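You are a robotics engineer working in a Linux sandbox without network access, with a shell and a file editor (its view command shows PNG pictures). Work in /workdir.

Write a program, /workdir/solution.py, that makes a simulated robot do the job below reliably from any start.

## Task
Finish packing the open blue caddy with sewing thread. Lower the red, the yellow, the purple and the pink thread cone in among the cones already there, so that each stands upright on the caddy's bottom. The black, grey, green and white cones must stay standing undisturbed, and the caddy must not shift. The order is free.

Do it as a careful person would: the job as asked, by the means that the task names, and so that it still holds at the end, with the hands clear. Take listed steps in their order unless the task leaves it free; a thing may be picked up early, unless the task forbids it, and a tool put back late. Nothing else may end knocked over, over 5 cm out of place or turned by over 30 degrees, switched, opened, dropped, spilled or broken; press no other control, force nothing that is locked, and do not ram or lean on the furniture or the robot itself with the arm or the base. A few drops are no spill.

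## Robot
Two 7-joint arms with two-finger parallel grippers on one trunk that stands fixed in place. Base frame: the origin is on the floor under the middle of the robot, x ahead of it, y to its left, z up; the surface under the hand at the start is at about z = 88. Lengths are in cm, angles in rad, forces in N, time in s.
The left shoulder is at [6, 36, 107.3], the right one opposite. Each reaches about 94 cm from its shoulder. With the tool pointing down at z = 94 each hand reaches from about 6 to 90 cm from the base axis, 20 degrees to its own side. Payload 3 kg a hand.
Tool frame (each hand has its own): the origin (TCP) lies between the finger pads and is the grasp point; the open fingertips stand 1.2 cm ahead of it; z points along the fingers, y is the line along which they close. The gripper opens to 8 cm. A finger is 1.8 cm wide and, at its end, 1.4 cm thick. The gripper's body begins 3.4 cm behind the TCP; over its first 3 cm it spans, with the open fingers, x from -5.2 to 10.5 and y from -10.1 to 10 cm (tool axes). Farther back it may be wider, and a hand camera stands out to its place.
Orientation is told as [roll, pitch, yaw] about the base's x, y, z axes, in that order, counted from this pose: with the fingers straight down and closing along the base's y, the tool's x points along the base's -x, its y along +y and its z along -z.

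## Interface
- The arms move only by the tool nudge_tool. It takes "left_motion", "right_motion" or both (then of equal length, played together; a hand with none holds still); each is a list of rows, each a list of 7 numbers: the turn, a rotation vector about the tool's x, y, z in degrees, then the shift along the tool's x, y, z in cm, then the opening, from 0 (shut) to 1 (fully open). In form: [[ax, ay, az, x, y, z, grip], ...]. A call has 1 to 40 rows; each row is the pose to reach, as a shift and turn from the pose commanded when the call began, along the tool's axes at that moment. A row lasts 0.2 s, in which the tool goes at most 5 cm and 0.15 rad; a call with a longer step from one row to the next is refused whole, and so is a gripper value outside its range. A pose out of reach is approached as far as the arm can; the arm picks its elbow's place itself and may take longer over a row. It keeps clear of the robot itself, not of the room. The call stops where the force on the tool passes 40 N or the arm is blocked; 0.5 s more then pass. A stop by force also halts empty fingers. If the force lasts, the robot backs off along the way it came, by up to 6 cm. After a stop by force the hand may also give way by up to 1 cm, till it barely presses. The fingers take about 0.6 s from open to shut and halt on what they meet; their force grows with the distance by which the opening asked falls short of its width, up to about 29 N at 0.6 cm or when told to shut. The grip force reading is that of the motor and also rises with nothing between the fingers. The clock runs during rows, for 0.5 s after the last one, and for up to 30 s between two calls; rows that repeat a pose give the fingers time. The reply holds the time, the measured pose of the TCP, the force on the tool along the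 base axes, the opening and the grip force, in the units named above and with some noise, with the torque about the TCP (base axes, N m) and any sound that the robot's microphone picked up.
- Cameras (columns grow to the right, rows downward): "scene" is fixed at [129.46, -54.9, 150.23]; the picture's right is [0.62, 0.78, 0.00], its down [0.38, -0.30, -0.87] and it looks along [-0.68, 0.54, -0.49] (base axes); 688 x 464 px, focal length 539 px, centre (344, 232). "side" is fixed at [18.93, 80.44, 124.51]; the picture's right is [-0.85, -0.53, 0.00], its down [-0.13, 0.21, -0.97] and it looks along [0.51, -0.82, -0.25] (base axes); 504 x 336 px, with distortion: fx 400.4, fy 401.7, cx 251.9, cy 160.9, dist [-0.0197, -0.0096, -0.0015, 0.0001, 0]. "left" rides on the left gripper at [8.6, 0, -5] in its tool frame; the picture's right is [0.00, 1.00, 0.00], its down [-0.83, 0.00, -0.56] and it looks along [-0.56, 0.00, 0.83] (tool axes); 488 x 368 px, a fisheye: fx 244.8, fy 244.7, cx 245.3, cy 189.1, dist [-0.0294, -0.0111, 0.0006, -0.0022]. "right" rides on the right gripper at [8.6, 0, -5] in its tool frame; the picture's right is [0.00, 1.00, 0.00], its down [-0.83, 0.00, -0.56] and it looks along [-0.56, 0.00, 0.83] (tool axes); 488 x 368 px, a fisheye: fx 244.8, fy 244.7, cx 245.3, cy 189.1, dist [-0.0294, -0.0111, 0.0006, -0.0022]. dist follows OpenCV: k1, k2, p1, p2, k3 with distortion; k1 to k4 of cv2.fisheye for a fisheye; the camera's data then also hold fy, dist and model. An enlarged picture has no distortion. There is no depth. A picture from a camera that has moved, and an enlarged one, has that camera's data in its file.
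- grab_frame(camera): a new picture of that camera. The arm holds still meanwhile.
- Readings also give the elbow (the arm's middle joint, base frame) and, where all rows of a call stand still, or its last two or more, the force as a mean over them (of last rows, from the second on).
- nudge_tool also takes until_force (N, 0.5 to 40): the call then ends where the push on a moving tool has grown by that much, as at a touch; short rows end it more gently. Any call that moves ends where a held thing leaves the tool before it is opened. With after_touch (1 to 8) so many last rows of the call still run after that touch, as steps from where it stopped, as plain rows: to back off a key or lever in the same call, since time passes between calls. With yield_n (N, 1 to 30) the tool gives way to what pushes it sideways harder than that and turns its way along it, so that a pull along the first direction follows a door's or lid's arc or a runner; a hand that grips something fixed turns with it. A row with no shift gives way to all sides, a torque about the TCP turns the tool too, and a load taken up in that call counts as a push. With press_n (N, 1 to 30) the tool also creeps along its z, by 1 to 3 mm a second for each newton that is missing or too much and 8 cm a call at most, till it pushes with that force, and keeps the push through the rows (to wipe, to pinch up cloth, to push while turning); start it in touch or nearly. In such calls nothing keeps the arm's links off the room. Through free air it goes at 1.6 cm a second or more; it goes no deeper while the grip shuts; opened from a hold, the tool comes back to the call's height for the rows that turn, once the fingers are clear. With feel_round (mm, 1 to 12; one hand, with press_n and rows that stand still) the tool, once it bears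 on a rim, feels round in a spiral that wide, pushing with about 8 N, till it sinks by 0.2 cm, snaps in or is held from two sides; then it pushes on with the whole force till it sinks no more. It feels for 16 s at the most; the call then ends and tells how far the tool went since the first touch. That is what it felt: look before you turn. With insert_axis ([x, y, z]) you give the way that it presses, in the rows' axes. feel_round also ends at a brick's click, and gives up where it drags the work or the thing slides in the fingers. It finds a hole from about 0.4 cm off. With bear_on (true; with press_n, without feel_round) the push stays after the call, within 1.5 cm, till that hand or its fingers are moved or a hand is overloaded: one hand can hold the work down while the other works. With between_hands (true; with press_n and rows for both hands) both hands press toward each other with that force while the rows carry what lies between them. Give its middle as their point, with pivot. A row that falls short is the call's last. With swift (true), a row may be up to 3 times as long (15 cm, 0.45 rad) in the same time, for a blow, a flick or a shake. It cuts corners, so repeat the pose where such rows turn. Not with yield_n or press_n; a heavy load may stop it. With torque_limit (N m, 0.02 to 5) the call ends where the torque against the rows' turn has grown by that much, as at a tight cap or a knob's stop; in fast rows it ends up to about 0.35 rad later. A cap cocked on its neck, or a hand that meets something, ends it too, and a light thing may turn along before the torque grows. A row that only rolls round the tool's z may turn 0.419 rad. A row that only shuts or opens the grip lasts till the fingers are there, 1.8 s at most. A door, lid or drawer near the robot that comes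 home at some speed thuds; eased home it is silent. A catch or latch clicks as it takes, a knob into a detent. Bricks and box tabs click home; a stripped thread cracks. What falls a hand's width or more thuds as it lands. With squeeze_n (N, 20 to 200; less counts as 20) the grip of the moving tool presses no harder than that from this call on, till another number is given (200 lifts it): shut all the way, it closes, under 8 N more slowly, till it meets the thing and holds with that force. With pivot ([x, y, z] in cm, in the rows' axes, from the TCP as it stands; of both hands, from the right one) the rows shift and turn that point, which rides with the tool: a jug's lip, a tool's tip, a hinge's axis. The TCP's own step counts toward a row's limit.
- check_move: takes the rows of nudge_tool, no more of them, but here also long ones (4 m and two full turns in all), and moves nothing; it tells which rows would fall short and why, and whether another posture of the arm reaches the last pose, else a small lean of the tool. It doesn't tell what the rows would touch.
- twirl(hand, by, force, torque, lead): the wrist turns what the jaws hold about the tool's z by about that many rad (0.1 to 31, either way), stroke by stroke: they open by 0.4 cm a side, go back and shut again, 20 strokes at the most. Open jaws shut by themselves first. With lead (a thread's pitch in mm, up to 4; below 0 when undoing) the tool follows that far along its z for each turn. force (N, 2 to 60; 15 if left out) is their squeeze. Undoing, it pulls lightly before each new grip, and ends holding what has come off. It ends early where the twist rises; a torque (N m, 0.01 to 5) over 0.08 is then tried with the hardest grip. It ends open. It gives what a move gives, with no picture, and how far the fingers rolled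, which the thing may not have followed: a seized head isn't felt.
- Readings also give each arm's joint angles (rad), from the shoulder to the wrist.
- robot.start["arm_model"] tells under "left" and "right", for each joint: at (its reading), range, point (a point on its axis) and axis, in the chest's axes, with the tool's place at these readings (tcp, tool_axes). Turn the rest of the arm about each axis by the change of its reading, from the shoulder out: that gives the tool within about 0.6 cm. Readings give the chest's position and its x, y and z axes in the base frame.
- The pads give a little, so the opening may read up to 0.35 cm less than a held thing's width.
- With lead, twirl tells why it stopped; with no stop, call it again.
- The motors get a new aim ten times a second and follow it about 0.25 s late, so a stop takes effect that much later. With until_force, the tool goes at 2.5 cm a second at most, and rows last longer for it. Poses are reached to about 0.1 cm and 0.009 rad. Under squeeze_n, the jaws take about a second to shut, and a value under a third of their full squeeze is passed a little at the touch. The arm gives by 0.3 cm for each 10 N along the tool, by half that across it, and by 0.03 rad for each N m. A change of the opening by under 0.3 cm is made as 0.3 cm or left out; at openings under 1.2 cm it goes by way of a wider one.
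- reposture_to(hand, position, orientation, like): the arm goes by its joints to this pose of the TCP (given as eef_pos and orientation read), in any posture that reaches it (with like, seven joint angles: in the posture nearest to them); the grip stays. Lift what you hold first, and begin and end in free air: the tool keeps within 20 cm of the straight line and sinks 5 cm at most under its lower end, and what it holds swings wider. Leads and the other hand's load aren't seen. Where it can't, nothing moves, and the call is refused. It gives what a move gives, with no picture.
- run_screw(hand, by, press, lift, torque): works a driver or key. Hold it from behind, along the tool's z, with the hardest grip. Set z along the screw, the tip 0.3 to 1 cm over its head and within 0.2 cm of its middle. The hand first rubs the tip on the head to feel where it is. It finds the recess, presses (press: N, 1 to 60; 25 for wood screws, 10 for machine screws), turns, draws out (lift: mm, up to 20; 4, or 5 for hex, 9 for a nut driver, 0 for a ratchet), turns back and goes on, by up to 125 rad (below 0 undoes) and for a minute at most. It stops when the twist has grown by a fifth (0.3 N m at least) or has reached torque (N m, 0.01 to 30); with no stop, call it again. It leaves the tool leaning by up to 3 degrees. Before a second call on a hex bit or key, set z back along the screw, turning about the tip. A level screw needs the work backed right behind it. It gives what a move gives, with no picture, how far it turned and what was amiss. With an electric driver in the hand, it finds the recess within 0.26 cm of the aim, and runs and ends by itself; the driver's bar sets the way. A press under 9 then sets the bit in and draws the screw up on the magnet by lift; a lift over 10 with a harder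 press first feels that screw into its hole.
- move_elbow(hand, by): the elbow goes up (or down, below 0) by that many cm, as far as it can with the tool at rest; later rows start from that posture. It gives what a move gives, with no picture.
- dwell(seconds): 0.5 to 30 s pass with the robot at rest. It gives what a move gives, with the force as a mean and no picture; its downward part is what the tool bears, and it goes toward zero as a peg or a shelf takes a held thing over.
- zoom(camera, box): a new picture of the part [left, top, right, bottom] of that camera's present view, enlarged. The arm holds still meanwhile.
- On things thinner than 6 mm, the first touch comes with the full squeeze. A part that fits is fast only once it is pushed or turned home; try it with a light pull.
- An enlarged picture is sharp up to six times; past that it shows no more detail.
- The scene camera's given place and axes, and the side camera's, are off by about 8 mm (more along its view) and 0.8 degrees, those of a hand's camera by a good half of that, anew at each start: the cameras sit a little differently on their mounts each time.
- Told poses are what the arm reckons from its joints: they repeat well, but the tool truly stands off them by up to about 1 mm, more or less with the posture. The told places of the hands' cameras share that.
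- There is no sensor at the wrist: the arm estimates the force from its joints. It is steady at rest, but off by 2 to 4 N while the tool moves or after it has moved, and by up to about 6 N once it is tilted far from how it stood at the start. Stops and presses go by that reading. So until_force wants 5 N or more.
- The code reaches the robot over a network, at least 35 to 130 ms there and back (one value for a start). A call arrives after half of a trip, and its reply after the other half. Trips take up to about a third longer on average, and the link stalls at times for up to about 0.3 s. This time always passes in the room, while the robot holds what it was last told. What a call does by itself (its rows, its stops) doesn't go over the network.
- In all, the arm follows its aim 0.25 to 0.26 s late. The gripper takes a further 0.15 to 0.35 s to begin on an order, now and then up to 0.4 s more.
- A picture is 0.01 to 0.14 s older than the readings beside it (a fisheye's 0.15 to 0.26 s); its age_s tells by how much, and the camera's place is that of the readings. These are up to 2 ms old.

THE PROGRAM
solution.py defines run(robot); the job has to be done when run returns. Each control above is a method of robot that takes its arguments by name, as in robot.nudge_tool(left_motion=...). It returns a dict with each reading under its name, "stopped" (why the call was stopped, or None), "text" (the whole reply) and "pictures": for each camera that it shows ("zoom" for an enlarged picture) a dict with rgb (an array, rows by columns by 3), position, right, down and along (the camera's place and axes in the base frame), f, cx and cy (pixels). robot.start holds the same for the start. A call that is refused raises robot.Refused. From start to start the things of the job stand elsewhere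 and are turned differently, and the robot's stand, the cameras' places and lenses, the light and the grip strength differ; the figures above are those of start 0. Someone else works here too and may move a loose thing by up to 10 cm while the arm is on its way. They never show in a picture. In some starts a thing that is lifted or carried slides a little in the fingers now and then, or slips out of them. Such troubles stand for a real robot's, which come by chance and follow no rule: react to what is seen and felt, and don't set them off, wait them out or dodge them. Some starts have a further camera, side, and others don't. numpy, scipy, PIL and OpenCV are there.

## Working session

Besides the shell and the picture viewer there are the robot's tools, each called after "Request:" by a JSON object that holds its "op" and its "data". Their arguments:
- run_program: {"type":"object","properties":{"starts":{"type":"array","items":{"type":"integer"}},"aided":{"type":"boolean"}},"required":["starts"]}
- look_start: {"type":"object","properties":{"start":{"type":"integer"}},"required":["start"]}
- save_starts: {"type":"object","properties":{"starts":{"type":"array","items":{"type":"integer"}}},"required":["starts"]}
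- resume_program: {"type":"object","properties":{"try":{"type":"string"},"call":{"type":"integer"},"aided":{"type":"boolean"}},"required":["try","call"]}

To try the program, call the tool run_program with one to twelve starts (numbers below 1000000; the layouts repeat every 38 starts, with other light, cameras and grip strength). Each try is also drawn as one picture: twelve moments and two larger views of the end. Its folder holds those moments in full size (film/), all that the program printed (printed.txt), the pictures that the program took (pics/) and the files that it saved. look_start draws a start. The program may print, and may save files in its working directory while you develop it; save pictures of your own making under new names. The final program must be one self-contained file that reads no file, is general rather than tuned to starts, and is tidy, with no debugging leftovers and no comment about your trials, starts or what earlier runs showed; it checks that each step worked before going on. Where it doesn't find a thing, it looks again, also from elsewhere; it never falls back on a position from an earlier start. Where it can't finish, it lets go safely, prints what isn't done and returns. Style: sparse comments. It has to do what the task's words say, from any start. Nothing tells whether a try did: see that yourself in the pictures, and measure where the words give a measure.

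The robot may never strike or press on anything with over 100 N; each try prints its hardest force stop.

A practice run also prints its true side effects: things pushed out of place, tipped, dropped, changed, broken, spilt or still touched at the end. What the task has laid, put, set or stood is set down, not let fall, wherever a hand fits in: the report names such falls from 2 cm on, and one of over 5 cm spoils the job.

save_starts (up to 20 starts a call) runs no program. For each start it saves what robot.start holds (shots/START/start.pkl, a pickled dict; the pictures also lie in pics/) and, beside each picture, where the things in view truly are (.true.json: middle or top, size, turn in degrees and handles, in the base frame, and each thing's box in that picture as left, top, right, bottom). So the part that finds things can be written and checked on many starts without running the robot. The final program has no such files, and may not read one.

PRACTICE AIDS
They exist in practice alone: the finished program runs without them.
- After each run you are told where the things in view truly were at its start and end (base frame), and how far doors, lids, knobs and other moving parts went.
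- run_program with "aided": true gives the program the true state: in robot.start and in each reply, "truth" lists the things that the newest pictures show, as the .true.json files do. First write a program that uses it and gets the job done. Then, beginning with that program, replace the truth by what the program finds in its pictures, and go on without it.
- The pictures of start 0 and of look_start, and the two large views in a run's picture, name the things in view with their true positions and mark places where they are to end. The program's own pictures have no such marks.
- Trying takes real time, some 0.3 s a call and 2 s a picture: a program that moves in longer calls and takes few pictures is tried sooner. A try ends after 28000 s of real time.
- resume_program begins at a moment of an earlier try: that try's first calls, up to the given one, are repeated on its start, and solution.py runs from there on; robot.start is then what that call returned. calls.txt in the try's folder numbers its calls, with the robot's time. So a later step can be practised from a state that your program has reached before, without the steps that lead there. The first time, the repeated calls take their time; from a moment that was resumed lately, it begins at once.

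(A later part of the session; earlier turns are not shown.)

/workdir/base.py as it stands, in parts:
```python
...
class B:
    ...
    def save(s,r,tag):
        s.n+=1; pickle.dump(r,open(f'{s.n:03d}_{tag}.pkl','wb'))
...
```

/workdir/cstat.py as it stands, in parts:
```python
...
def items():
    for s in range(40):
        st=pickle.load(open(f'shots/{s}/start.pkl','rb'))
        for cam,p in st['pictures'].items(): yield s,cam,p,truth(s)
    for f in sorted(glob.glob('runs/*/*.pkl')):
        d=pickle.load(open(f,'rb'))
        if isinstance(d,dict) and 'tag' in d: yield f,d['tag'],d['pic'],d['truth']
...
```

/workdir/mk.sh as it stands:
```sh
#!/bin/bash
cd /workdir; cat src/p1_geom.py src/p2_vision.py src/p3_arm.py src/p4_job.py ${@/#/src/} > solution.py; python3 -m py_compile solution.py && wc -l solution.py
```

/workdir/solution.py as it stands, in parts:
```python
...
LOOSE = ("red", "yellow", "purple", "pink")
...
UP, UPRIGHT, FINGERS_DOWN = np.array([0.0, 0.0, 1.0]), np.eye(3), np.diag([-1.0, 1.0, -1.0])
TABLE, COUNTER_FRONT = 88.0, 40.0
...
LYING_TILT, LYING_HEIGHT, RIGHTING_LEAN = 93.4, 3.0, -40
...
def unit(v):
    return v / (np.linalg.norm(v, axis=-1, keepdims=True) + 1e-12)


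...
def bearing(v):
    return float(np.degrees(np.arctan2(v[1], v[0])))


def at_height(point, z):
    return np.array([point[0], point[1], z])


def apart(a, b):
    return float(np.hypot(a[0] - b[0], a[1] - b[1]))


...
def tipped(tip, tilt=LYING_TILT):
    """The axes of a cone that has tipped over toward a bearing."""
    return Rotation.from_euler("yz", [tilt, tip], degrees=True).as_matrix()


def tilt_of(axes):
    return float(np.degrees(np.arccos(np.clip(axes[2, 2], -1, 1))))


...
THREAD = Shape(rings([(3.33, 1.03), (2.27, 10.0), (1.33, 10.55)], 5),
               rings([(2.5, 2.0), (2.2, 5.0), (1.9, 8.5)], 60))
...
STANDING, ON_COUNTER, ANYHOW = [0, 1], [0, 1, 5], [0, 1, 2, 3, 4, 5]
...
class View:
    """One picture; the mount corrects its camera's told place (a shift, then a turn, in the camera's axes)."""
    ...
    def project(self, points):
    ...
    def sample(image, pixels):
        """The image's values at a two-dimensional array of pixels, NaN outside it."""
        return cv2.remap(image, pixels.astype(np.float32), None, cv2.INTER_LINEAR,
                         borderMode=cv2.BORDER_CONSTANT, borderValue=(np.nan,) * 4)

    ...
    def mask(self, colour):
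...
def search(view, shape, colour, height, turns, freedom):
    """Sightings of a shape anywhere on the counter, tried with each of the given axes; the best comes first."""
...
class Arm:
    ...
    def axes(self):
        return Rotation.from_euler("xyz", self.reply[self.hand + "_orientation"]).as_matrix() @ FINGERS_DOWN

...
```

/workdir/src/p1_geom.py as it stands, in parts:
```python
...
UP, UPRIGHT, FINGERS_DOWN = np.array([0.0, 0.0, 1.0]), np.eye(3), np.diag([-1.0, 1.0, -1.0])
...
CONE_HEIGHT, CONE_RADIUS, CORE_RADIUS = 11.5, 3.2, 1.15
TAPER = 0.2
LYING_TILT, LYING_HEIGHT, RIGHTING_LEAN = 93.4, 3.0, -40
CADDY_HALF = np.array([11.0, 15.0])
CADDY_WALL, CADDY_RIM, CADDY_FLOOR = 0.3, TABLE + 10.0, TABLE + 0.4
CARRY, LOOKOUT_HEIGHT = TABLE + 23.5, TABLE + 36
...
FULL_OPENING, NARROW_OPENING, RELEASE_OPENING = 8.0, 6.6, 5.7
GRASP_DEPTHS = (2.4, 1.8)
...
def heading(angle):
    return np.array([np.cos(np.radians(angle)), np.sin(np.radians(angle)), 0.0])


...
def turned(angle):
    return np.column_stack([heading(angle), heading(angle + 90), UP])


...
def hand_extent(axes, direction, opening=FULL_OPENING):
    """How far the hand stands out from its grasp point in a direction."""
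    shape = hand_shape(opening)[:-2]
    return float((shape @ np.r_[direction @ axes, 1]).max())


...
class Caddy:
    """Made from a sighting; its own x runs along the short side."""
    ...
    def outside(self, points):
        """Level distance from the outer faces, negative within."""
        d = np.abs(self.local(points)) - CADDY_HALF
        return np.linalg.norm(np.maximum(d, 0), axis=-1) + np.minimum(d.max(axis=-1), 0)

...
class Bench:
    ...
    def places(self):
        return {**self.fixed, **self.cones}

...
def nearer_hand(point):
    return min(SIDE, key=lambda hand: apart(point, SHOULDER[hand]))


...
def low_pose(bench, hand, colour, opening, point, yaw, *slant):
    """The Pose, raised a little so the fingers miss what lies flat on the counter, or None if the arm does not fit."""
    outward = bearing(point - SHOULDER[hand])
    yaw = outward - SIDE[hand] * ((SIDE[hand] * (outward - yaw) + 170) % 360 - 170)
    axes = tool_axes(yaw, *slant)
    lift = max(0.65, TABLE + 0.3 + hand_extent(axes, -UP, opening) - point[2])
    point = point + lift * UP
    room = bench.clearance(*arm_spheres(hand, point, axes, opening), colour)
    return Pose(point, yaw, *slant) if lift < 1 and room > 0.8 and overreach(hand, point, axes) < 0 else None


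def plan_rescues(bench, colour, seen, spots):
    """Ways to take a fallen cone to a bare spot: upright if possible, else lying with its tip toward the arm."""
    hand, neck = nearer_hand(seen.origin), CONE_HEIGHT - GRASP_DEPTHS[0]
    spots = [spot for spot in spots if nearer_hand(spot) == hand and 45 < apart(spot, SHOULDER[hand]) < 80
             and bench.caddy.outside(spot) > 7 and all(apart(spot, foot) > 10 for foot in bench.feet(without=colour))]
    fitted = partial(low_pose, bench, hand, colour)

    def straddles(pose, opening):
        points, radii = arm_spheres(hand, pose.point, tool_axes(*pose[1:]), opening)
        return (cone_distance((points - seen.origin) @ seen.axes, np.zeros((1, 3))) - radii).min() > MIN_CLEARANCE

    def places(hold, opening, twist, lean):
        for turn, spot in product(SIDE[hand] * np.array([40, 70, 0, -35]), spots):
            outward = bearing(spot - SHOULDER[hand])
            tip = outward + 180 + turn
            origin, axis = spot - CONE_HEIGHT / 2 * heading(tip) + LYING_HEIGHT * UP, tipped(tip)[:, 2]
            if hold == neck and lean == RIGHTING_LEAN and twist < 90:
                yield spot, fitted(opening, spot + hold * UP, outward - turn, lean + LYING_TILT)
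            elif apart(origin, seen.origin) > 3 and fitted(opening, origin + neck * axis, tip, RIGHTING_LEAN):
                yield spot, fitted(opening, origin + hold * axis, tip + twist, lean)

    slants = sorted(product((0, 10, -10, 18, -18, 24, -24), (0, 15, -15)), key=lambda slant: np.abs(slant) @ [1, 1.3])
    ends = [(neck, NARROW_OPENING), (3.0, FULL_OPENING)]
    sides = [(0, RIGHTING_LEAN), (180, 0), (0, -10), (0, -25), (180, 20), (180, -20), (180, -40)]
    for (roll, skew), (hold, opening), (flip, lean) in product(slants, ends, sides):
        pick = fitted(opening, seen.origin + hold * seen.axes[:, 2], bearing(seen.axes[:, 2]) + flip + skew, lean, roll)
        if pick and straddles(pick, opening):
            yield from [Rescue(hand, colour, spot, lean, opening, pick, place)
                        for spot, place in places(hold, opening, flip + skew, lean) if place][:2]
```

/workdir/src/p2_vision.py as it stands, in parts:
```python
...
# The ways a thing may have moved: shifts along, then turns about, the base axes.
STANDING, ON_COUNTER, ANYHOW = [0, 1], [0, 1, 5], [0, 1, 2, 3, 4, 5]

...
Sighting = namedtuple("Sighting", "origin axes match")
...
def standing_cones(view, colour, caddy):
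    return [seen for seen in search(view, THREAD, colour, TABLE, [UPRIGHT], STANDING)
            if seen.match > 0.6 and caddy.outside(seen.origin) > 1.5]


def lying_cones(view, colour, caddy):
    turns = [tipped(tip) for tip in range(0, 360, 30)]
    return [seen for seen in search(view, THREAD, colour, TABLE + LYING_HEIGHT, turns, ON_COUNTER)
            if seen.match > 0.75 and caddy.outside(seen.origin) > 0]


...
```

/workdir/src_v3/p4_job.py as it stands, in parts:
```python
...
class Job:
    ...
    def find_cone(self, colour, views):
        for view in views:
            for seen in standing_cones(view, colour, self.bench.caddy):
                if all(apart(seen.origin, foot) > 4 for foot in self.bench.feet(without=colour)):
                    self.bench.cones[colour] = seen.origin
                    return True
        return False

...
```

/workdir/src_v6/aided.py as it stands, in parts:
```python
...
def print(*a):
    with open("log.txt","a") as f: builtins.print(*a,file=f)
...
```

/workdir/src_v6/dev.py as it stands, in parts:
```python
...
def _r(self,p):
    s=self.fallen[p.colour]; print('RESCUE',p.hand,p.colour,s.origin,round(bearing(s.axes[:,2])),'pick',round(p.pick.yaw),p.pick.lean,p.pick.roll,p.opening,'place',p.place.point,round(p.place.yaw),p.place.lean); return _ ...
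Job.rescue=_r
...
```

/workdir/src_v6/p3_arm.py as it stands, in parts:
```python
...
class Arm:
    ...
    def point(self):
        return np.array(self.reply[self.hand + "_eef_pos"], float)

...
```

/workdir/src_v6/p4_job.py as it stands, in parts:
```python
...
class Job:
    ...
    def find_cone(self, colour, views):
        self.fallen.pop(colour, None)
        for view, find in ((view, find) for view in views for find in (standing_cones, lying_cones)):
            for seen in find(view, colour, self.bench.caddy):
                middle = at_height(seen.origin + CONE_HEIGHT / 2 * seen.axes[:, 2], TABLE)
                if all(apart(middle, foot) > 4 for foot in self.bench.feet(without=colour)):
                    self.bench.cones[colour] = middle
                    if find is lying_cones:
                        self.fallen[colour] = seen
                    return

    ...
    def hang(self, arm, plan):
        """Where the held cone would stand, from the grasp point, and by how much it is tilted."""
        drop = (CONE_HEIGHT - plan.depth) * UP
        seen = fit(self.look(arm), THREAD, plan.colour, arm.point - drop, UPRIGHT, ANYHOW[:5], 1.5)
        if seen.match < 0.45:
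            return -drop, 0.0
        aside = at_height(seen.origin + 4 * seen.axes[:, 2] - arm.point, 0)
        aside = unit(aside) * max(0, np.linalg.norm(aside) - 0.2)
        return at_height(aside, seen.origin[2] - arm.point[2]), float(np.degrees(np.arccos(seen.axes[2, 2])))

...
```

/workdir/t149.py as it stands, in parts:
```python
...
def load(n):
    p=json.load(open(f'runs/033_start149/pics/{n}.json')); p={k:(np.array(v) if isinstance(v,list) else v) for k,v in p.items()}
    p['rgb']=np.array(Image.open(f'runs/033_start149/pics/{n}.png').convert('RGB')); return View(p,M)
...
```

```bash
cd /workdir && python - <<'E'
import pickle,glob
d=pickle.load(open('runs/031_start103/015_look_at_genexpr.pkl','rb'))
for t in d['truth']:
    if t['name']=='thread cone': print(t)
print(len(glob.glob('runs/*/*look_at_genexpr.pkl')))
E
cat > tlean.py <<'E'
import json, numpy as np, pickle, glob, sys, time
from PIL import Image
import solution as S
globals().update({k:v for k,v in vars(S).items() if not k.startswith('__')})
np.set_printoptions(suppress=True,precision=1,linewidth=200)
tips=range(0,360,30)
def hyp(v,c):
    A=search(v,THREAD,c,TABLE,[UPRIGHT],STANDING)
    B=search(v,THREAD,c,TABLE+LYING_HEIGHT,[tipped(t) for t in tips],ON_COUNTER)
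    C=search(v,THREAD,c,TABLE+2.5,[tipped(t,55) for t in tips],[0,1,3,4,5])
    return A,B,C
def mid(s): return s.origin+5.7*s.axes[:,2]
def show(L,tc):
    L=[s for s in L if tc is None or apart(mid(s),tc)<12]
    if not L: return ' '*40
    s=L[0]; return f"m{s.match:.2f} tilt{tilt_of(s.axes):4.0f} tip{bearing(s.axes[:,2]):5.0f} err{np.linalg.norm(mid(s)-tc):4.1f}".ljust(40)
if __name__=='__main__':
  k=int(sys.argv[1])
  if k==0:
    from_=np.array([85.0,-22.6,93.7])
    for n in ('189_right','191_right','193_right'):
        p=json.load(open(f'runs/033_start149/pics/{n}.json')); p={k:(np.array(v) if isinstance(v,list) else v) for k,v in p.items()}
        p['rgb']=np.array(Image.open(f'runs/033_start149/pics/{n}.png').convert('RGB')); v=View(p,np.array([0.3,0.34,0.34,-0.23,0.16,0.12]))
        t=time.time(); print(n,*[show(L,from_) for L in hyp(v,'pink')],round(time.time()-t,1),flush=True)
  fs=sorted(glob.glob('runs/0[123]*/*look_at_genexpr.pkl'))[::-1]
  for f in fs[k::2][:90]:
    d=pickle.load(open(f,'rb'))
    if 'mount' not in d: continue
    v=View(d['pic'],d['mount'])
    T=[t for t in d['truth'] if t['name']=='thread cone' and not (94.0<t['centre'][2]<94.3 and t['tilt']<3)]
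    if not T: continue
    aim=v.position+14*unit(at_height(d['axes'][:,0]*-1,0))
    t=min(T,key=lambda t:apart(t['centre'],aim)); tc=np.array(t['centre'])
    if apart(tc,aim)>16: continue
    c=max(LOOSE,key=lambda c:np.nan_to_num(v.sample(v.mask(c),v.project(tc+np.random.default_rng(0).normal(0,0.7,(1,30,3))))).mean())
    print(f[5:22],c[:4],f"true{t['tilt']:3d}",*[show(L,tc) for L in hyp(v,c)],flush=True)
E
export OMP_NUM_THREADS=1; (timeout 560 python tlean.py 0 > o1.txt 2>&1 &) ; timeout 560 python tlean.py 1 > o2.txt 2>&1; sleep 5; head -3 o1.txt; (tail -n +4 o1.txt; cat o2.txt) | sort -k3,4 | cut -c1-170
```

```text
{'name': 'thread cone', 'centre': [98.1, 25.9, 93.8], 'size': [6.0, 6.0, 11.5], 'yaw': -166.0, 'tilt': 55, 'foot_top_z': [87.6, 99.9]}
{'name': 'thread cone', 'centre': [91.4, 16.8, 93.7], 'size': [6.0, 6.0, 11.5], 'yaw': -89.0, 'tilt': 0, 'foot_top_z': [88.0, 99.5]}
{'name': 'thread cone', 'centre': [88.6, -2.6, 94.1], 'size': [6.0, 6.0, 11.5], 'yaw': 44.0, 'tilt': 0, 'foot_top_z': [88.4, 99.9]}
{'name': 'thread cone', 'centre': [83.3, -32.8, 93.7], 'size': [6.0, 6.0, 11.5], 'yaw': -64.0, 'tilt': 0, 'foot_top_z': [88.0, 99.5]}
{'name': 'thread cone', 'centre': [89.5, 8.5, 94.1], 'size': [6.0, 6.0, 11.5], 'yaw': 180.0, 'tilt': 0, 'foot_top_z': [88.4, 99.9]}
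{'name': 'thread cone', 'centre': [89.5, -12.5, 94.1], 'size': [6.0, 6.0, 11.5], 'yaw': 180.0, 'tilt': 0, 'foot_top_z': [88.4, 99.9]}
{'name': 'thread cone', 'centre': [76.5, 8.5, 94.1], 'size': [6.0, 6.0, 11.5], 'yaw': 180.0, 'tilt': 0, 'foot_top_z': [88.4, 99.9]}
{'name': 'thread cone', 'centre': [76.5, -12.5, 94.1], 'size': [6.0, 6.0, 11.5], 'yaw': 180.0, 'tilt': 0, 'foot_top_z': [88.4, 99.9]}
195
189_right m0.45 tilt   0 tip    0 err 2.7          m0.64 tilt  93 tip   80 err 3.5          m1.00 tilt  59 tip   96 err 0.3          2.8
191_right m0.38 tilt   0 tip    0 err 1.4          m0.69 tilt  93 tip   86 err 6.5          m1.00 tilt  51 tip  100 err 0.5          2.9
193_right m0.30 tilt   0 tip    0 err 2.9          m0.42 tilt  93 tip  107 err 3.0          m0.50 tilt  54 tip  100 err 0.6          2.5
018_start68/095_l yell true  0 m0.99 tilt   0 tip    0 err 0.1          m0.50 tilt  93 tip   -3 err 5.4          m0.74 tilt   3 tip   13 err 2.6         
018_start69/018_l pink true  0 m0.96 tilt   0 tip    0 err 0.2          m0.47 tilt  93 tip -148 err 3.2          m0.77 tilt  10 tip   26 err 2.5         
018_start69/048_l red true  0 m1.00 tilt   0 tip    0 err 0.2          m0.70 tilt  93 tip  -13 err 5.3          m0.81 tilt  26 tip  167 err 3.1         
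019_start66/014_l red true  0 m1.00 tilt   0 tip    0 err 0.1          m0.71 tilt  93 tip   -5 err 5.2          m1.00 tilt   4 tip -177 err 2.8         
019_start66/019_l yell true  0 m0.99 tilt   0 tip    0 err 0.2          m0.66 tilt  93 tip  -13 err 5.1          m0.76 tilt  26 tip  165 err 3.2         
019_start66/031_l purp true  0 m0.99 tilt   0 tip    0 err 0.1          m0.50 tilt  93 tip -173 err 3.1          m0.65 tilt  27 tip  171 err 3.3         
019_start66/044_l red true  0 m1.00 tilt   0 tip    0 err 0.1          m0.71 tilt  93 tip   -7 err 5.1          m0.79 tilt  25 tip  173 err 3.2         
019_start67/010_l red true  0 m1.00 tilt   0 tip    0 err 0.3          m0.73 tilt  93 tip   13 err 4.6          m0.78 tilt  25 tip -166 err 3.4         
019_start67/054_l red true  0 m1.00 tilt   0 tip    0 err 0.2          m0.44 tilt  93 tip  -18 err 3.3          m0.95 tilt   4 tip -168 err 2.5         
019_start67/058_l red true  0 m1.00 tilt   0 tip    0 err 0.2          m0.44 tilt  93 tip  -25 err 3.4          m0.86 tilt   3 tip  156 err 2.5         
019_start67/062_l red true  0 m1.00 tilt   0 tip    0 err 0.2          m0.46 tilt  93 tip  -61 err 3.4          m1.00 tilt   0 tip  -11 err 2.5         
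019_start71/011_l purp true  0 m0.97 tilt   0 tip    0 err 0.1          m0.70 tilt  93 tip   77 err 4.7          m0.81 tilt  27 tip -107 err 3.6         
019_start71/038_l purp true  0 m1.00 tilt   0 tip    0 err 0.1          m0.57 tilt  93 tip   33 err 5.9          m0.85 tilt   2 tip   14 err 2.8         
019_start73/017_l purp true  0 m0.99 tilt   0 tip    0 err 0.0          m0.58 tilt  93 tip   14 err 4.9          m0.73 tilt  53 tip -163 err 0.7         
019_start73/025_l pink true  0 m0.97 tilt   0 tip    0 err 0.1          m0.48 tilt  93 tip    9 err 5.6          m0.70 tilt  27 tip -172 err 3.2         
019_start73/067_l red true  0 m1.00 tilt   0 tip    0 err 0.3          m0.70 tilt  93 tip  -30 err 5.3          m1.00 tilt   7 tip  155 err 2.7         
019_start75/032_l red true  0 m1.00 tilt   0 tip    0 err 0.1          m0.71 tilt  93 tip  -12 err 4.9          m0.77 tilt  28 tip  -15 err 1.9         
019_start75/042_l yell true  0 m0.99 tilt   0 tip    0 err 0.1          m0.69 tilt  93 tip  -24 err 4.6          m0.78 tilt   7 tip  152 err 2.7         
019_start75/044_l yell true  0 m0.99 tilt   0 tip    0 err 0.2          m0.66 tilt  93 tip  -12 err 4.8          m0.79 tilt  26 tip -161 err 3.3         
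020_start76/032_l pink true  0 m0.92 tilt   0 tip    0 err 0.2          m0.65 tilt  93 tip   -5 err 4.3          m0.97 tilt  12 tip -178 err 3.6         
020_start78/032_l pink true  0 m0.93 tilt   0 tip    0 err 0.1          m0.54 tilt  93 tip   30 err 4.5          m0.81 tilt  34 tip -149 err 1.7         
020_start79/025_l purp true  0 m1.00 tilt   0 tip    0 err 0.1          m0.51 tilt  93 tip  -10 err 6.2          m0.80 tilt  24 tip  166 err 3.4         
020_start81/014_l purp true  0 m0.99 tilt   0 tip    0 err 0.1          m0.57 tilt  93 tip    6 err 4.8          m0.73 tilt  55 tip -169 err 0.6         
020_start81/027_l red true  0 m1.00 tilt   0 tip    0 err 0.2          m0.72 tilt  93 tip    3 err 4.7          m0.98 tilt   7 tip -175 err 2.9         
021_start81/015_l yell true  0 m0.99 tilt   0 tip    0 err 0.1          m0.66 tilt  93 tip  -20 err 4.8          m0.83 tilt   9 tip  155 err 2.9         
022_start66/026_l purp true  0 m0.98 tilt   0 tip    0 err 0.1          m0.48 tilt  93 tip    7 err 5.4          m0.69 tilt  57 tip -169 err 0.5         
022_start66/044_l yell true  0 m1.00 tilt   0 tip    0 err 0.2          m0.68 tilt  93 tip  -12 err 5.1          m0.74 tilt  25 tip  168 err 3.2         
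022_start66/047_l yell true  0 m1.00 tilt   0 tip    0 err 0.2          m0.62 tilt  93 tip  -51 err 5.4          m0.89 tilt   8 tip  126 err 2.7         
022_start67/016_l red true  0 m1.00 tilt   0 tip    0 err 0.3          m0.71 tilt  93 tip   11 err 4.7          m0.81 tilt   6 tip -171 err 3.0         
022_start67/018_l yell true  0 m0.98 tilt   0 tip    0 err 0.2          m0.57 tilt  93 tip  -13 err 4.8          m0.73 tilt  26 tip  168 err 3.5         
022_start67/021_l red true  0 m1.00 tilt   0 tip    0 err 0.2          m0.72 tilt  93 tip   35 err 4.6          m1.00 tilt   7 tip -144 err 2.9         
022_start67/044_l purp true  0 m0.96 tilt   0 tip    0 err 0.1          m0.52 tilt  93 tip  173 err 3.1          m0.75 tilt  55 tip  178 err 0.7         
022_start67/060_l pink true  0 m0.93 tilt   0 tip    0 err 0.2          m0.46 tilt  93 tip  177 err 3.2          m0.67 tilt  21 tip  179 err 3.3         
022_start72/016_l pink true  0 m0.96 tilt   0 tip    0 err 0.1          m0.50 tilt  93 tip  172 err 3.2          m0.93 tilt   6 tip  174 err 2.8         
022_start72/068_l pink true  0 m0.95 tilt   0 tip    0 err 0.1          m0.48 tilt  93 tip  180 err 3.1          m0.80 tilt   7 tip   -6 err 2.6         
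022_start73/016_l purp true  0 m0.99 tilt   0 tip    0 err 0.1          m0.55 tilt  93 tip    9 err 4.7          m0.65 tilt  49 tip -173 err 1.0         
022_start73/031_l pink true  0 m0.98 tilt   0 tip    0 err 0.3          m0.54 tilt  93 tip    8 err 5.1          m0.95 tilt   6 tip -171 err 2.9         
022_start73/041_l red true  0 m1.00 tilt   0 tip    0 err 0.2          m0.71 tilt  93 tip  -31 err 5.2          m0.81 tilt   7 tip  149 err 2.7         
022_start73/063_l yell true  0 m1.00 tilt   0 tip    0 err 0.2          m0.68 tilt  93 tip  -31 err 5.3          m0.98 tilt   6 tip  148 err 2.7         
022_start75/021_l red true  0 m1.00 tilt   0 tip    0 err 0.3          m0.73 tilt  93 tip  -12 err 5.2          m0.78 tilt  23 tip  166 err 2.9         
022_start75/037_l yell true  0 m0.99 tilt   0 tip    0 err 0.2          m0.66 tilt  93 tip  -14 err 4.9          m0.75 tilt   3 tip  -43 err 2.6         
022_start75/053_l purp true  0 m0.98 tilt   0 tip    0 err 0.1          m0.48 tilt  93 tip    3 err 5.2          m0.83 tilt   8 tip  174 err 2.9         
024_start75/013_l red true  0 m1.00 tilt   0 tip    0 err 0.1          m0.75 tilt  93 tip  -16 err 4.9          m0.78 tilt  25 tip  152 err 3.2         
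025_start72/039_l purp true  0 m1.00 tilt   0 tip    0 err 0.0          m0.58 tilt  93 tip   11 err 5.1          m0.64 tilt  25 tip -170 err 3.3         
026_start67/011_l red true  0 m1.00 tilt   0 tip    0 err 0.2          m0.67 tilt  93 tip  -41 err 6.0          m0.82 tilt  23 tip  135 err 3.5         
026_start73/026_l red true  0 m1.00 tilt   0 tip    0 err 0.1          m0.74 tilt  93 tip  -33 err 5.1          m1.00 tilt   3 tip  157 err 2.8         
026_start77/027_l red true  0 m1.00 tilt   0 tip    0 err 0.1          m0.71 tilt  93 tip    5 err 5.2          m0.99 tilt   7 tip -171 err 2.8         
026_start77/034_l red true  0 m1.00 tilt   0 tip    0 err 0.1          m0.73 tilt  93 tip   18 err 4.9          m0.80 tilt  26 tip -161 err 3.1         
026_start77/050_l purp true  0 m1.00 tilt   0 tip    0 err 0.1          m0.53 tilt  93 tip    4 err 5.1          m0.67 tilt  24 tip -173 err 3.3         
029_start103/018_ yell true  0 m0.99 tilt   0 tip    0 err 0.2          m0.67 tilt  93 tip  -23 err 4.6          m0.85 tilt  23 tip  162 err 3.7         
029_start103/048_ yell true  0 m0.99 tilt   0 tip    0 err 0.3          m0.57 tilt  93 tip  -21 err 6.6          m0.87 tilt  12 tip  -29 err 2.7         
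029_start104/011_ red true  0 m1.00 tilt   0 tip    0 err 0.1          m0.50 tilt  93 tip   17 err 3.5          m0.97 tilt  16 tip -162 err 2.3         
029_start115/011_ purp true  0 m0.93 tilt   0 tip    0 err 0.2          m0.42 tilt  93 tip -121 err 3.3          m0.85 tilt  12 tip -125 err 2.4         
030_start86/011_l pink true  0 m0.91 tilt   0 tip    0 err 0.1          m0.51 tilt  93 tip   20 err 4.3          m0.88 tilt  28 tip -160 err 2.0         
030_start86/017_l purp true  0 m0.86 tilt   0 tip    0 err 0.1          m0.54 tilt  93 tip   -3 err 3.2          m0.53 tilt  52 tip  174 err 0.7         
030_start86/037_l purp true  0 m0.96 tilt   0 tip    0 err 0.1          m0.49 tilt  93 tip  179 err 3.1          m0.67 tilt 141 tip  -24 err 7.9         
030_start86/044_l purp true  0 m0.97 tilt   0 tip    0 err 0.1          m0.52 tilt  93 tip  169 err 3.1          m0.68 tilt  54 tip  166 err 0.5         
030_start88/011_l purp true  0 m0.89 tilt   0 tip    0 err 0.0          m0.56 tilt  93 tip -147 err 3.1          m0.68 tilt  36 tip -144 err 3.1         
030_start91/011_l pink true  0 m0.98 tilt   0 tip    0 err 0.2          m0.58 tilt  93 tip   26 err 3.8          m0.90 tilt   4 tip -165 err 3.1         
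030_start93/014_l pink true  0 m0.97 tilt   0 tip    0 err 0.1          m0.61 tilt  93 tip   -6 err 5.3          m0.84 tilt   7 tip  167 err 2.8         
030_start93/041_l purp true  0 m1.00 tilt   0 tip    0 err 0.1          m0.53 tilt  93 tip    5 err 5.3          m0.94 tilt   6 tip -177 err 2.8         
030_start94/021_l yell true  0 m1.00 tilt   0 tip    0 err 0.1          m0.52 tilt  93 tip  -16 err 5.3          m0.81 tilt  26 tip  168 err 3.5         
031_start103/015_ yell true  0 m0.99 tilt   0 tip    0 err 0.3          m0.57 tilt  93 tip  -21 err 6.2          m0.85 tilt  23 tip  154 err 3.7         
034_start149/020_ pink true  0 m0.99 tilt   0 tip    0 err 0.3          m0.51 tilt  93 tip   31 err 5.2          m0.82 tilt  34 tip -147 err 3.9         
022_start72/018_l purp true 87 m0.32 tilt   0 tip    0 err 2.5          m1.00 tilt  93 tip  -43 err 0.9          m0.99 tilt  86 tip  -46 err 0.5         
022_start72/019_l purp true 87 m0.34 tilt   0 tip    0 err 3.4          m0.89 tilt  93 tip  -44 err 0.7          m0.99 tilt  83 tip  -46 err 0.1         
025_start72/033_l purp true 87 m0.31 tilt   0 tip    0 err 2.6          m1.00 tilt  93 tip  -43 err 0.8          m0.99 tilt  80 tip  -47 err 0.2         
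018_start68/069_l red true 93 m0.51 tilt   0 tip    0 err 3.1          m0.94 tilt  93 tip  -71 err 0.1          m1.00 tilt  98 tip  -71 err 1.2         
018_start68/090_l red true 93 m0.27 tilt   0 tip    0 err 3.4          m1.00 tilt  93 tip  141 err 0.1          m1.00 tilt  92 tip  141 err 0.3         
018_start69/013_l purp true 93 m0.51 tilt   0 tip    0 err 3.2          m1.00 tilt  93 tip -156 err 0.1          m1.00 tilt  95 tip -156 err 0.7         
018_start72/013_l pink true 93 m0.29 tilt   0 tip    0 err 3.3          m1.00 tilt  93 tip -144 err 0.0          m1.00 tilt  91 tip -144 err 0.3         
018_start72/019_l pink true 93 m0.45 tilt   0 tip    0 err 3.2          m1.00 tilt  93 tip -174 err 0.1          m1.00 tilt  92 tip -174 err 0.4         
018_start72/025_l pink true 93 m0.42 tilt   0 tip    0 err 3.2          m1.00 tilt  93 tip -174 err 0.1          m1.00 tilt  92 tip -174 err 0.3         
018_start72/031_l pink true 93 m0.42 tilt   0 tip    0 err 3.2          m1.00 tilt  93 tip -174 err 0.1          m1.00 tilt  94 tip -174 err 0.5         
018_start74/010_l purp true 93 m0.25 tilt   0 tip    0 err 6.1          m0.85 tilt  93 tip   12 err 0.5          m0.91 tilt  95 tip   12 err 0.8         
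019_start66/028_l purp true 93 m0.32 tilt   0 tip    0 err 3.7          m0.99 tilt  93 tip -121 err 0.1          m1.00 tilt  92 tip -122 err 0.4         
019_start67/012_l yell true 93 m0.33 tilt   0 tip    0 err 3.8          m0.85 tilt  93 tip  -29 err 0.8          m0.94 tilt  98 tip  -29 err 1.0         
019_start67/013_l yell true 93 m0.30 tilt   0 tip    0 err 3.2          m0.87 tilt  93 tip  -29 err 0.8          m0.96 tilt  96 tip  -30 err 0.9         
019_start67/031_l yell true 93 m0.43 tilt   0 tip    0 err 3.2          m1.00 tilt  93 tip -175 err 0.3          m1.00 tilt  94 tip -175 err 0.7         
019_start67/034_l yell true 93 m0.32 tilt   0 tip    0 err 3.2          m1.00 tilt  93 tip -161 err 0.1          m1.00 tilt  90 tip -162 err 0.2         
019_start71/032_l purp true 93 m0.42 tilt   0 tip    0 err 3.2          m1.00 tilt  93 tip  175 err 0.1          m1.00 tilt  93 tip  175 err 0.5         
019_start71/035_l purp true 93 m0.41 tilt   0 tip    0 err 3.2          m1.00 tilt  93 tip -177 err 0.1          m1.00 tilt  96 tip -177 err 0.7         
019_start71/047_l red true 93 m0.30 tilt   0 tip    0 err 3.5          m1.00 tilt  93 tip   77 err 0.4          m1.00 tilt  91 tip   78 err 0.3         
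019_start71/050_l red true 93 m0.21 tilt   0 tip    0 err 4.0          m1.00 tilt  93 tip  133 err 0.4          m1.00 tilt  93 tip  134 err 0.4         
019_start71/053_l red true 93 m0.21 tilt   0 tip    0 err 3.8          m1.00 tilt  93 tip  122 err 0.4          m1.00 tilt  91 tip  123 err 0.4         
019_start71/056_l red true 93 m0.22 tilt   0 tip    0 err 3.0          m1.00 tilt  93 tip  132 err 0.4          m1.00 tilt  91 tip  132 err 0.4         
019_start71/094_l yell true 93 m0.06 tilt   0 tip    0 err 3.2          m0.46 tilt  93 tip  -86 err 0.5          m0.42 tilt 119 tip  -73 err 3.3         
019_start71/095_l yell true 93 m0.20 tilt   0 tip    0 err 3.4          m0.87 tilt  93 tip  -87 err 0.6          m1.00 tilt  96 tip  -86 err 0.9         
019_start73/014_l purp true 93 m0.45 tilt   0 tip    0 err 3.2          m1.00 tilt  93 tip -174 err 0.1          m1.00 tilt  95 tip -174 err 0.7         
019_start73/019_l pink true 93 m0.30 tilt   0 tip    0 err 3.5          m0.98 tilt  93 tip   93 err 0.2          m0.97 tilt  89 tip   94 err 0.2         
019_start73/022_l pink true 93 m0.49 tilt   0 tip    0 err 3.1          m1.00 tilt  93 tip -178 err 0.1          m1.00 tilt  89 tip -178 err 0.2         
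019_start73/034_l red true 93 m0.28 tilt   0 tip    0 err 5.8          m0.97 tilt  93 tip  -20 err 0.1          m1.00 tilt  95 tip  -20 err 1.0         
019_start73/035_l red true 93 m0.29 tilt   0 tip    0 err 3.2          m0.99 tilt  93 tip  -20 err 0.1          m1.00 tilt  96 tip  -20 err 1.1         
019_start73/064_l red true 93 m0.41 tilt   0 tip    0 err 3.2          m1.00 tilt  93 tip  152 err 0.2          m1.00 tilt  92 tip  152 err 0.4         
019_start73/083_l yell true 93 m0.26 tilt   0 tip    0 err 3.2          m0.91 tilt  93 tip  -88 err 0.2          m1.00 tilt 103 tip  -81 err 2.1         
019_start75/017_l red true 93 m0.32 tilt   0 tip    0 err 3.5          m0.93 tilt  93 tip   15 err 0.3          m1.00 tilt  97 tip   15 err 1.2         
019_start75/018_l red true 93 m0.27 tilt   0 tip    0 err 3.2          m0.91 tilt  93 tip   15 err 0.2          m1.00 tilt  98 tip   13 err 1.4         
019_start75/055_l purp true 93 m0.22 tilt   0 tip    0 err 3.2          m0.77 tilt  93 tip  -70 err 0.6          m1.00 tilt  98 tip  -67 err 1.3         
019_start75/056_l purp true 93 m0.33 tilt   0 tip    0 err 3.7          m0.96 tilt  93 tip  -70 err 0.1          m1.00 tilt  92 tip  -72 err 0.4         
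019_start75/059_l purp true 93 m0.42 tilt   0 tip    0 err 3.2          m1.00 tilt  93 tip -179 err 0.3          m1.00 tilt  95 tip -179 err 0.8         
019_start75/062_l purp true 93 m0.39 tilt   0 tip    0 err 3.1          m1.00 tilt  93 tip -177 err 0.2          m1.00 tilt  95 tip -177 err 0.7         
019_start75/065_l purp true 93 m0.44 tilt   0 tip    0 err 3.2          m1.00 tilt  93 tip -177 err 0.2          m1.00 tilt  95 tip -177 err 0.7         
019_start75/068_l purp true 93 m0.45 tilt   0 tip    0 err 3.1          m1.00 tilt  93 tip -178 err 0.2          m1.00 tilt  95 tip -178 err 0.7         
019_start75/071_l purp true 93 m0.42 tilt   0 tip    0 err 3.1          m1.00 tilt  93 tip -177 err 0.2          m1.00 tilt  95 tip -177 err 0.8         
019_start75/074_l purp true 93 m0.44 tilt   0 tip    0 err 3.1          m1.00 tilt  93 tip -177 err 0.1          m1.00 tilt  95 tip -177 err 0.7         
019_start75/077_l purp true 93 m0.40 tilt   0 tip    0 err 3.1          m1.00 tilt  93 tip -177 err 0.2          m1.00 tilt  95 tip -177 err 0.8         
021_start81/012_l yell true 93 m0.45 tilt   0 tip    0 err 3.2          m1.00 tilt  93 tip  163 err 0.2          m1.00 tilt  93 tip  163 err 0.5         
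022_start66/017_l purp true 93 m0.31 tilt   0 tip    0 err 3.7          m0.98 tilt  93 tip -121 err 0.1          m1.00 tilt  92 tip -121 err 0.4         
022_start66/020_l purp true 93 m0.21 tilt   0 tip    0 err 3.6          m1.00 tilt  93 tip -124 err 0.2          m1.00 tilt  94 tip -123 err 0.6         
022_start66/023_l purp true 93 m0.19 tilt   0 tip    0 err 3.8          m1.00 tilt  93 tip  153 err 0.1          m1.00 tilt  95 tip  152 err 0.8         
022_start66/035_l yell true 93 m0.46 tilt   0 tip    0 err 3.2          m1.00 tilt  93 tip  176 err 0.2          m1.00 tilt  93 tip  176 err 0.5         
022_start66/038_l yell true 93 m0.26 tilt   0 tip    0 err 4.0          m1.00 tilt  93 tip -134 err 0.2          m1.00 tilt  91 tip -135 err 0.4         
022_start66/041_l yell true 93 m0.21 tilt   0 tip    0 err 3.2          m1.00 tilt  93 tip -145 err 0.2          m1.00 tilt  93 tip -145 err 0.6         
022_start67/010_l red true 93 m0.28 tilt   0 tip    0 err 3.3          m0.88 tilt  93 tip   66 err 0.4          m1.00 tilt  91 tip   68 err 0.3         
022_start67/013_l red true 93 m0.21 tilt   0 tip    0 err 3.3          m1.00 tilt  93 tip -129 err 0.3          m1.00 tilt  91 tip -130 err 0.2         
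022_start67/053_l pink true 93 m0.21 tilt   0 tip    0 err 3.7          m0.64 tilt  93 tip -128 err 0.2          m0.75 tilt  89 tip -129 err 0.4         
022_start67/054_l pink true 93 m0.39 tilt   0 tip    0 err 3.1          m1.00 tilt  93 tip -129 err 0.1          m1.00 tilt  89 tip -130 err 0.1         
022_start67/057_l pink true 93 m0.19 tilt   0 tip    0 err 3.2          m1.00 tilt  93 tip  171 err 0.1          m1.00 tilt  93 tip  171 err 0.4         
022_start72/013_l pink true 93 m0.25 tilt   0 tip    0 err 4.2          m0.94 tilt  93 tip  107 err 0.2          m1.00 tilt  89 tip  109 err 0.2         
022_start72/054_l purp true 93 m0.50 tilt   0 tip    0 err 3.2          m1.00 tilt  93 tip -176 err 0.2          m1.00 tilt  93 tip -176 err 0.6         
022_start72/057_l purp true 93 m0.39 tilt   0 tip    0 err 3.1          m1.00 tilt  93 tip -174 err 0.1          m1.00 tilt  93 tip -174 err 0.5         
022_start72/060_l purp true 93 m0.39 tilt   0 tip    0 err 3.1          m1.00 tilt  93 tip -173 err 0.2          m1.00 tilt  94 tip -173 err 0.6         
022_start72/063_l purp true 93 m0.40 tilt   0 tip    0 err 3.2          m1.00 tilt  93 tip -174 err 0.3          m1.00 tilt  94 tip -173 err 0.6         
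022_start72/066_l purp true 93 m0.41 tilt   0 tip    0 err 3.1          m1.00 tilt  93 tip -172 err 0.2          m1.00 tilt  94 tip -172 err 0.7         
022_start73/013_l purp true 93 m0.22 tilt   0 tip    0 err 3.2          m1.00 tilt  93 tip  146 err 0.1          m1.00 tilt  94 tip  145 err 0.6         
022_start73/018_l pink true 93 m0.30 tilt   0 tip    0 err 3.5          m0.92 tilt  93 tip   94 err 0.2          m0.99 tilt  89 tip   94 err 0.3         
022_start73/028_l pink true 93 m0.20 tilt   0 tip    0 err 3.4          m1.00 tilt  93 tip  147 err 0.1          m1.00 tilt  93 tip  147 err 0.5         
022_start73/033_l red true 93 m0.29 tilt   0 tip    0 err 5.7          m0.99 tilt  93 tip  -18 err 0.1          m1.00 tilt  96 tip  -18 err 1.2         
022_start73/034_l red true 93 m0.25 tilt   0 tip    0 err 3.2          m0.95 tilt  93 tip  -18 err 0.1          m1.00 tilt  95 tip  -19 err 0.8         
022_start73/038_l red true 93 m0.22 tilt   0 tip    0 err 3.4          m1.00 tilt  93 tip -171 err 0.2          m1.00 tilt  91 tip -172 err 0.3         
022_start73/057_l yell true 93 m0.26 tilt   0 tip    0 err 3.2          m0.91 tilt  93 tip  -88 err 0.1          m1.00 tilt 104 tip  -80 err 2.3         
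022_start73/060_l yell true 93 m0.20 tilt   0 tip    0 err 3.9          m1.00 tilt  93 tip -171 err 0.2          m1.00 tilt  93 tip -171 err 0.6         
022_start75/017_l red true 93 m0.38 tilt   0 tip    0 err 3.4          m0.96 tilt  93 tip   31 err 0.3          m1.00 tilt  97 tip   30 err 1.1         
022_start75/018_l red true 93 m0.37 tilt   0 tip    0 err 3.7          m1.00 tilt  93 tip   31 err 0.2          m1.00 tilt  91 tip   32 err 0.3         
022_start75/030_l yell true 93 m0.24 tilt   0 tip    0 err 3.3          m0.86 tilt  93 tip   74 err 0.4          m1.00 tilt 101 tip   71 err 1.4         
022_start75/031_l yell true 93 m0.22 tilt   0 tip    0 err 4.0          m1.00 tilt  93 tip   74 err 0.2          m1.00 tilt  93 tip   74 err 0.5         
022_start75/034_l yell true 93 m0.21 tilt   0 tip    0 err 3.4          m1.00 tilt  93 tip -126 err 0.1          m1.00 tilt  93 tip -126 err 0.5         
022_start75/046_l purp true 93 m0.21 tilt   0 tip    0 err 3.1          m0.83 tilt  93 tip  -61 err 0.5          m0.99 tilt  97 tip  -58 err 1.2         
022_start75/047_l purp true 93 m0.28 tilt   0 tip    0 err 3.9          m1.00 tilt  93 tip  -61 err 0.1          m1.00 tilt  93 tip  -61 err 0.5         
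022_start75/050_l purp true 93 m0.23 tilt   0 tip    0 err 3.2          m1.00 tilt  93 tip  142 err 0.2          m1.00 tilt  95 tip  141 err 0.6         
025_start72/036_l purp true 93 m0.39 tilt   0 tip    0 err 3.2          m1.00 tilt  93 tip -174 err 0.1          m1.00 tilt  93 tip -174 err 0.5         
034_start149/017_ pink true 93 m0.20 tilt   0 tip    0 err 3.1          m1.00 tilt  93 tip  146 err 0.3          m1.00 tilt  93 tip  146 err 0.5         
019_start71/010_l pink true 94 m0.13 tilt   0 tip    0 err 3.4          m0.34 tilt  93 tip   67 err 0.1          m0.44 tilt  96 tip -123 err 1.0         
019_start71/059_l red true 94 m0.52 tilt   0 tip    0 err 3.3          m1.00 tilt  93 tip -169 err 0.5          m1.00 tilt  96 tip -169 err 0.8         
019_start71/062_l red true 94                                          m0.13 tilt  93 tip   67 err 3.7          m0.07 tilt  77 tip -132 err 4.4         
019_start71/063_l red true 94 m0.24 tilt   0 tip    0 err 4.4          m0.29 tilt  93 tip -110 err 3.0          m0.32 tilt 105 tip  152 err 1.6         
019_start72/010_l pink true 94 m0.21 tilt   0 tip    0 err 3.4          m0.83 tilt  93 tip  -81 err 0.6          m0.79 tilt  92 tip  -82 err 0.3         
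019_start73/010_l purp true 94 m0.28 tilt   0 tip    0 err 3.4          m0.77 tilt  93 tip  -71 err 0.5          m1.00 tilt  98 tip  -67 err 1.0         
019_start73/011_l purp true 94 m0.29 tilt   0 tip    0 err 3.6          m1.00 tilt  93 tip  -69 err 0.1          m1.00 tilt  93 tip  -69 err 0.4         
020_start81/047_l yell true 94 m0.41 tilt   0 tip    0 err 3.6          m1.00 tilt  93 tip  100 err 0.3          m1.00 tilt  92 tip  101 err 0.3         
022_start67/037_l purp true 94 m0.23 tilt   0 tip    0 err 3.3          m0.82 tilt  93 tip  -54 err 0.7          m0.88 tilt  89 tip  -56 err 0.2         
022_start67/038_l purp true 94 m0.31 tilt   0 tip    0 err 3.8          m1.00 tilt  93 tip  -54 err 0.1          m1.00 tilt  92 tip  -55 err 0.3         
022_start67/041_l purp true 94 m0.23 tilt   0 tip    0 err 3.2          m1.00 tilt  93 tip  137 err 0.1          m1.00 tilt  92 tip  138 err 0.4         
022_start72/010_l pink true 94 m0.19 tilt   0 tip    0 err 3.3          m0.82 tilt  93 tip  -81 err 0.6          m0.91 tilt  86 tip  -85 err 0.7         
022_start73/010_l purp true 94 m0.28 tilt   0 tip    0 err 3.3          m0.78 tilt  93 tip  -70 err 0.6          m1.00 tilt  99 tip  -66 err 1.2         
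018_start69/042_l red true 98 m0.30 tilt   0 tip    0 err 4.2          m0.98 tilt  93 tip   55 err 0.7          m1.00 tilt  95 tip   55 err 0.3         
022_start69/017_l red true 98 m0.25 tilt   0 tip    0 err 3.7          m0.91 tilt  93 tip  -84 err 0.8          m1.00 tilt 101 tip  -80 err 1.2         
022_start69/018_l red true 98 m0.44 tilt   0 tip    0 err 5.5          m0.85 tilt  93 tip  -80 err 0.8          m0.86 tilt 101 tip  -81 err 1.0         
```

```bash
cd /workdir && python - <<'E'
def sub(p,*pairs):
    s=open(p).read()
    for a,b in pairs:
        assert s.count(a)==1,(p,a,s.count(a))
        s=s.replace(a,b)
    open(p,'w').write(s)
sub('src/p1_geom.py',
('''    lift = max(0.65, TABLE + 0.3 + hand_extent(axes, -UP, opening) - point[2])
''','''    lift = max(0, TABLE + max(3.1, 0.3 + hand_extent(axes, -UP, opening)) - point[2])
'''),
('''    hand, neck = nearer_hand(seen.origin), CONE_HEIGHT - GRASP_DEPTHS[0]
''','''    hand, neck, tilt = nearer_hand(seen.origin), CONE_HEIGHT - GRASP_DEPTHS[0], tilt_of(seen.axes)
'''),
('''    def places(hold, opening, twist, lean):
        for turn, spot''','''    def places(hold, opening, twist, lean):
        laying_lean = lean + (tilt - LYING_TILT) * heading(twist)[0]
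        for turn, spot'''),
('''            if hold == neck and lean == RIGHTING_LEAN and twist < 90:
                yield spot, fitted(opening, spot + hold * UP, outward - turn, lean + LYING_TILT)
''','''            if hold == neck and twist < 90 and lean + tilt < 55:
                yield spot, fitted(opening, spot + hold * UP, outward - turn, lean + tilt)
'''),
("tip + twist, lean)\n","tip + twist, laying_lean)\n"),
('''    ends = [(neck, NARROW_OPENING), (3.0, FULL_OPENING)]
    sides = [(0, RIGHTING_LEAN), (180, 0), (0, -10), (0, -25), (180, 20), (180, -20), (180, -40)]
''','''    # The neck of a leaning cone is close to what it leans on, so its foot end is tried first.
    ends = sorted([(neck, NARROW_OPENING), (3.0, FULL_OPENING)], reverse=tilt > MOST_LEANING)
    sides = [(0, RIGHTING_LEAN), (180, 0), (0, -10), (0, -25), (180, 20), (180, -20), (180, -40), (0, 15), (0, 32)]
'''),
('''LYING_TILT, LYING_HEIGHT, RIGHTING_LEAN = 93.4, 3.0, -40
''','''LYING_TILT, LYING_HEIGHT, RIGHTING_LEAN = 93.4, 3.0, -40
LEAST_LEANING, MOST_LEANING = 35, 80
'''))
sub('src/p2_vision.py',
("STANDING, ON_COUNTER, ANYHOW = [0, 1], [0, 1, 5], [0, 1, 2, 3, 4, 5]","STANDING, ON_COUNTER, TIPPING, ANYHOW = [0, 1], [0, 1, 5], [0, 1, 3, 4, 5], [0, 1, 2, 3, 4, 5]"),
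('''def lying_cones(view, colour, caddy):
    turns = [tipped(tip) for tip in range(0, 360, 30)]
    return [seen for seen in search(view, THREAD, colour, TABLE + LYING_HEIGHT, turns, ON_COUNTER)
            if seen.match > 0.75 and caddy.outside(seen.origin) > 0]
''','''def loose_cones(view, colour, caddy):
    """Sightings of a cone that stands or lies on the counter or leans on something, the likeliest first."""
    standing, tips = standing_cones(view, colour, caddy), range(0, 360, 30)
    if standing and standing[0].match > 0.85:
        return standing
    lying = search(view, THREAD, colour, TABLE + LYING_HEIGHT, [tipped(tip) for tip in tips], ON_COUNTER)
    leaning = search(view, THREAD, colour, TABLE + 2.5, [tipped(tip, 55) for tip in tips], TIPPING)
    fallen = [seen for seen in lying if seen.match > 0.75]
    fallen += [seen for seen in leaning if seen.match > 0.85 and LEAST_LEANING < tilt_of(seen.axes) < MOST_LEANING]
    return sorted(standing + [seen for seen in fallen if caddy.outside(seen.origin) > 0],
                  key=lambda seen: -seen.match - 0.1 * seen.axes[2, 2] ** 4)
'''))
sub('src/p4_job.py',
('''        for view, find in ((view, find) for view in views for find in (standing_cones, lying_cones)):
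            for seen in find(view, colour, self.bench.caddy):
''','''        for view in views:
            for seen in loose_cones(view, colour, self.bench.caddy):
'''),
("                    if find is lying_cones:\n","                    if tilt_of(seen.axes) > LEAST_LEANING:\n"),
("float(np.degrees(np.arccos(seen.axes[2, 2])))","tilt_of(seen.axes)"))
sub('src/dev.py',("round(bearing(s.axes[:,2])),'pick'","round(bearing(s.axes[:,2])),round(tilt_of(s.axes)),'pick',p.pick.point"))
E
./mk.sh; cat > t103.py <<'E'
from tlean import *
d=pickle.load(open('runs/031_start103/015_look_at_genexpr.pkl','rb')); v=View(d['pic'],d['mount'])
print(*[show(L,np.array([98.1,25.9,93.8])) for L in hyp(v,'red')])
caddy=Caddy(Sighting(np.array([83.0,-2.1,88]),turned(0),1))
L=loose_cones(v,'red',caddy); print([(s.origin,round(tilt_of(s.axes)),round(bearing(s.axes[:,2])),round(s.match,2)) for s in L[:3]])
Image.fromarray(d['pic']['rgb']).resize((976,736)).save('v/a.png')
E
python t103.py; grep -n " 26[0-9]\.\| 27[0-9]\." runs/031_start103/calls.txt
```

```text
1125 solution.py
m0.83 tilt   0 tip    0 err 0.9          m0.82 tilt  93 tip   -5 err 7.4          m0.98 tilt  53 tip   -2 err 0.2         
[(array([93.4, 25.9, 90.5]), 52, -2, 0.98), (array([93.4, 25.9, 90.5]), 53, -2, 0.98), (array([93.4, 25.9, 90.5]), 53, -2, 0.98)]
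106:106 263.3 s nudge_tool
107:107 263.4 s grab_frame
108:108 264.9 s nudge_tool
109:109 266.6 s nudge_tool
110:110 268.1 s nudge_tool
111:111 270.2 s dwell
112:112 271.2 s nudge_tool
113:113 275.1 s nudge_tool
114:114 278.9 s nudge_tool
115:115 279.0 s grab_frame
```

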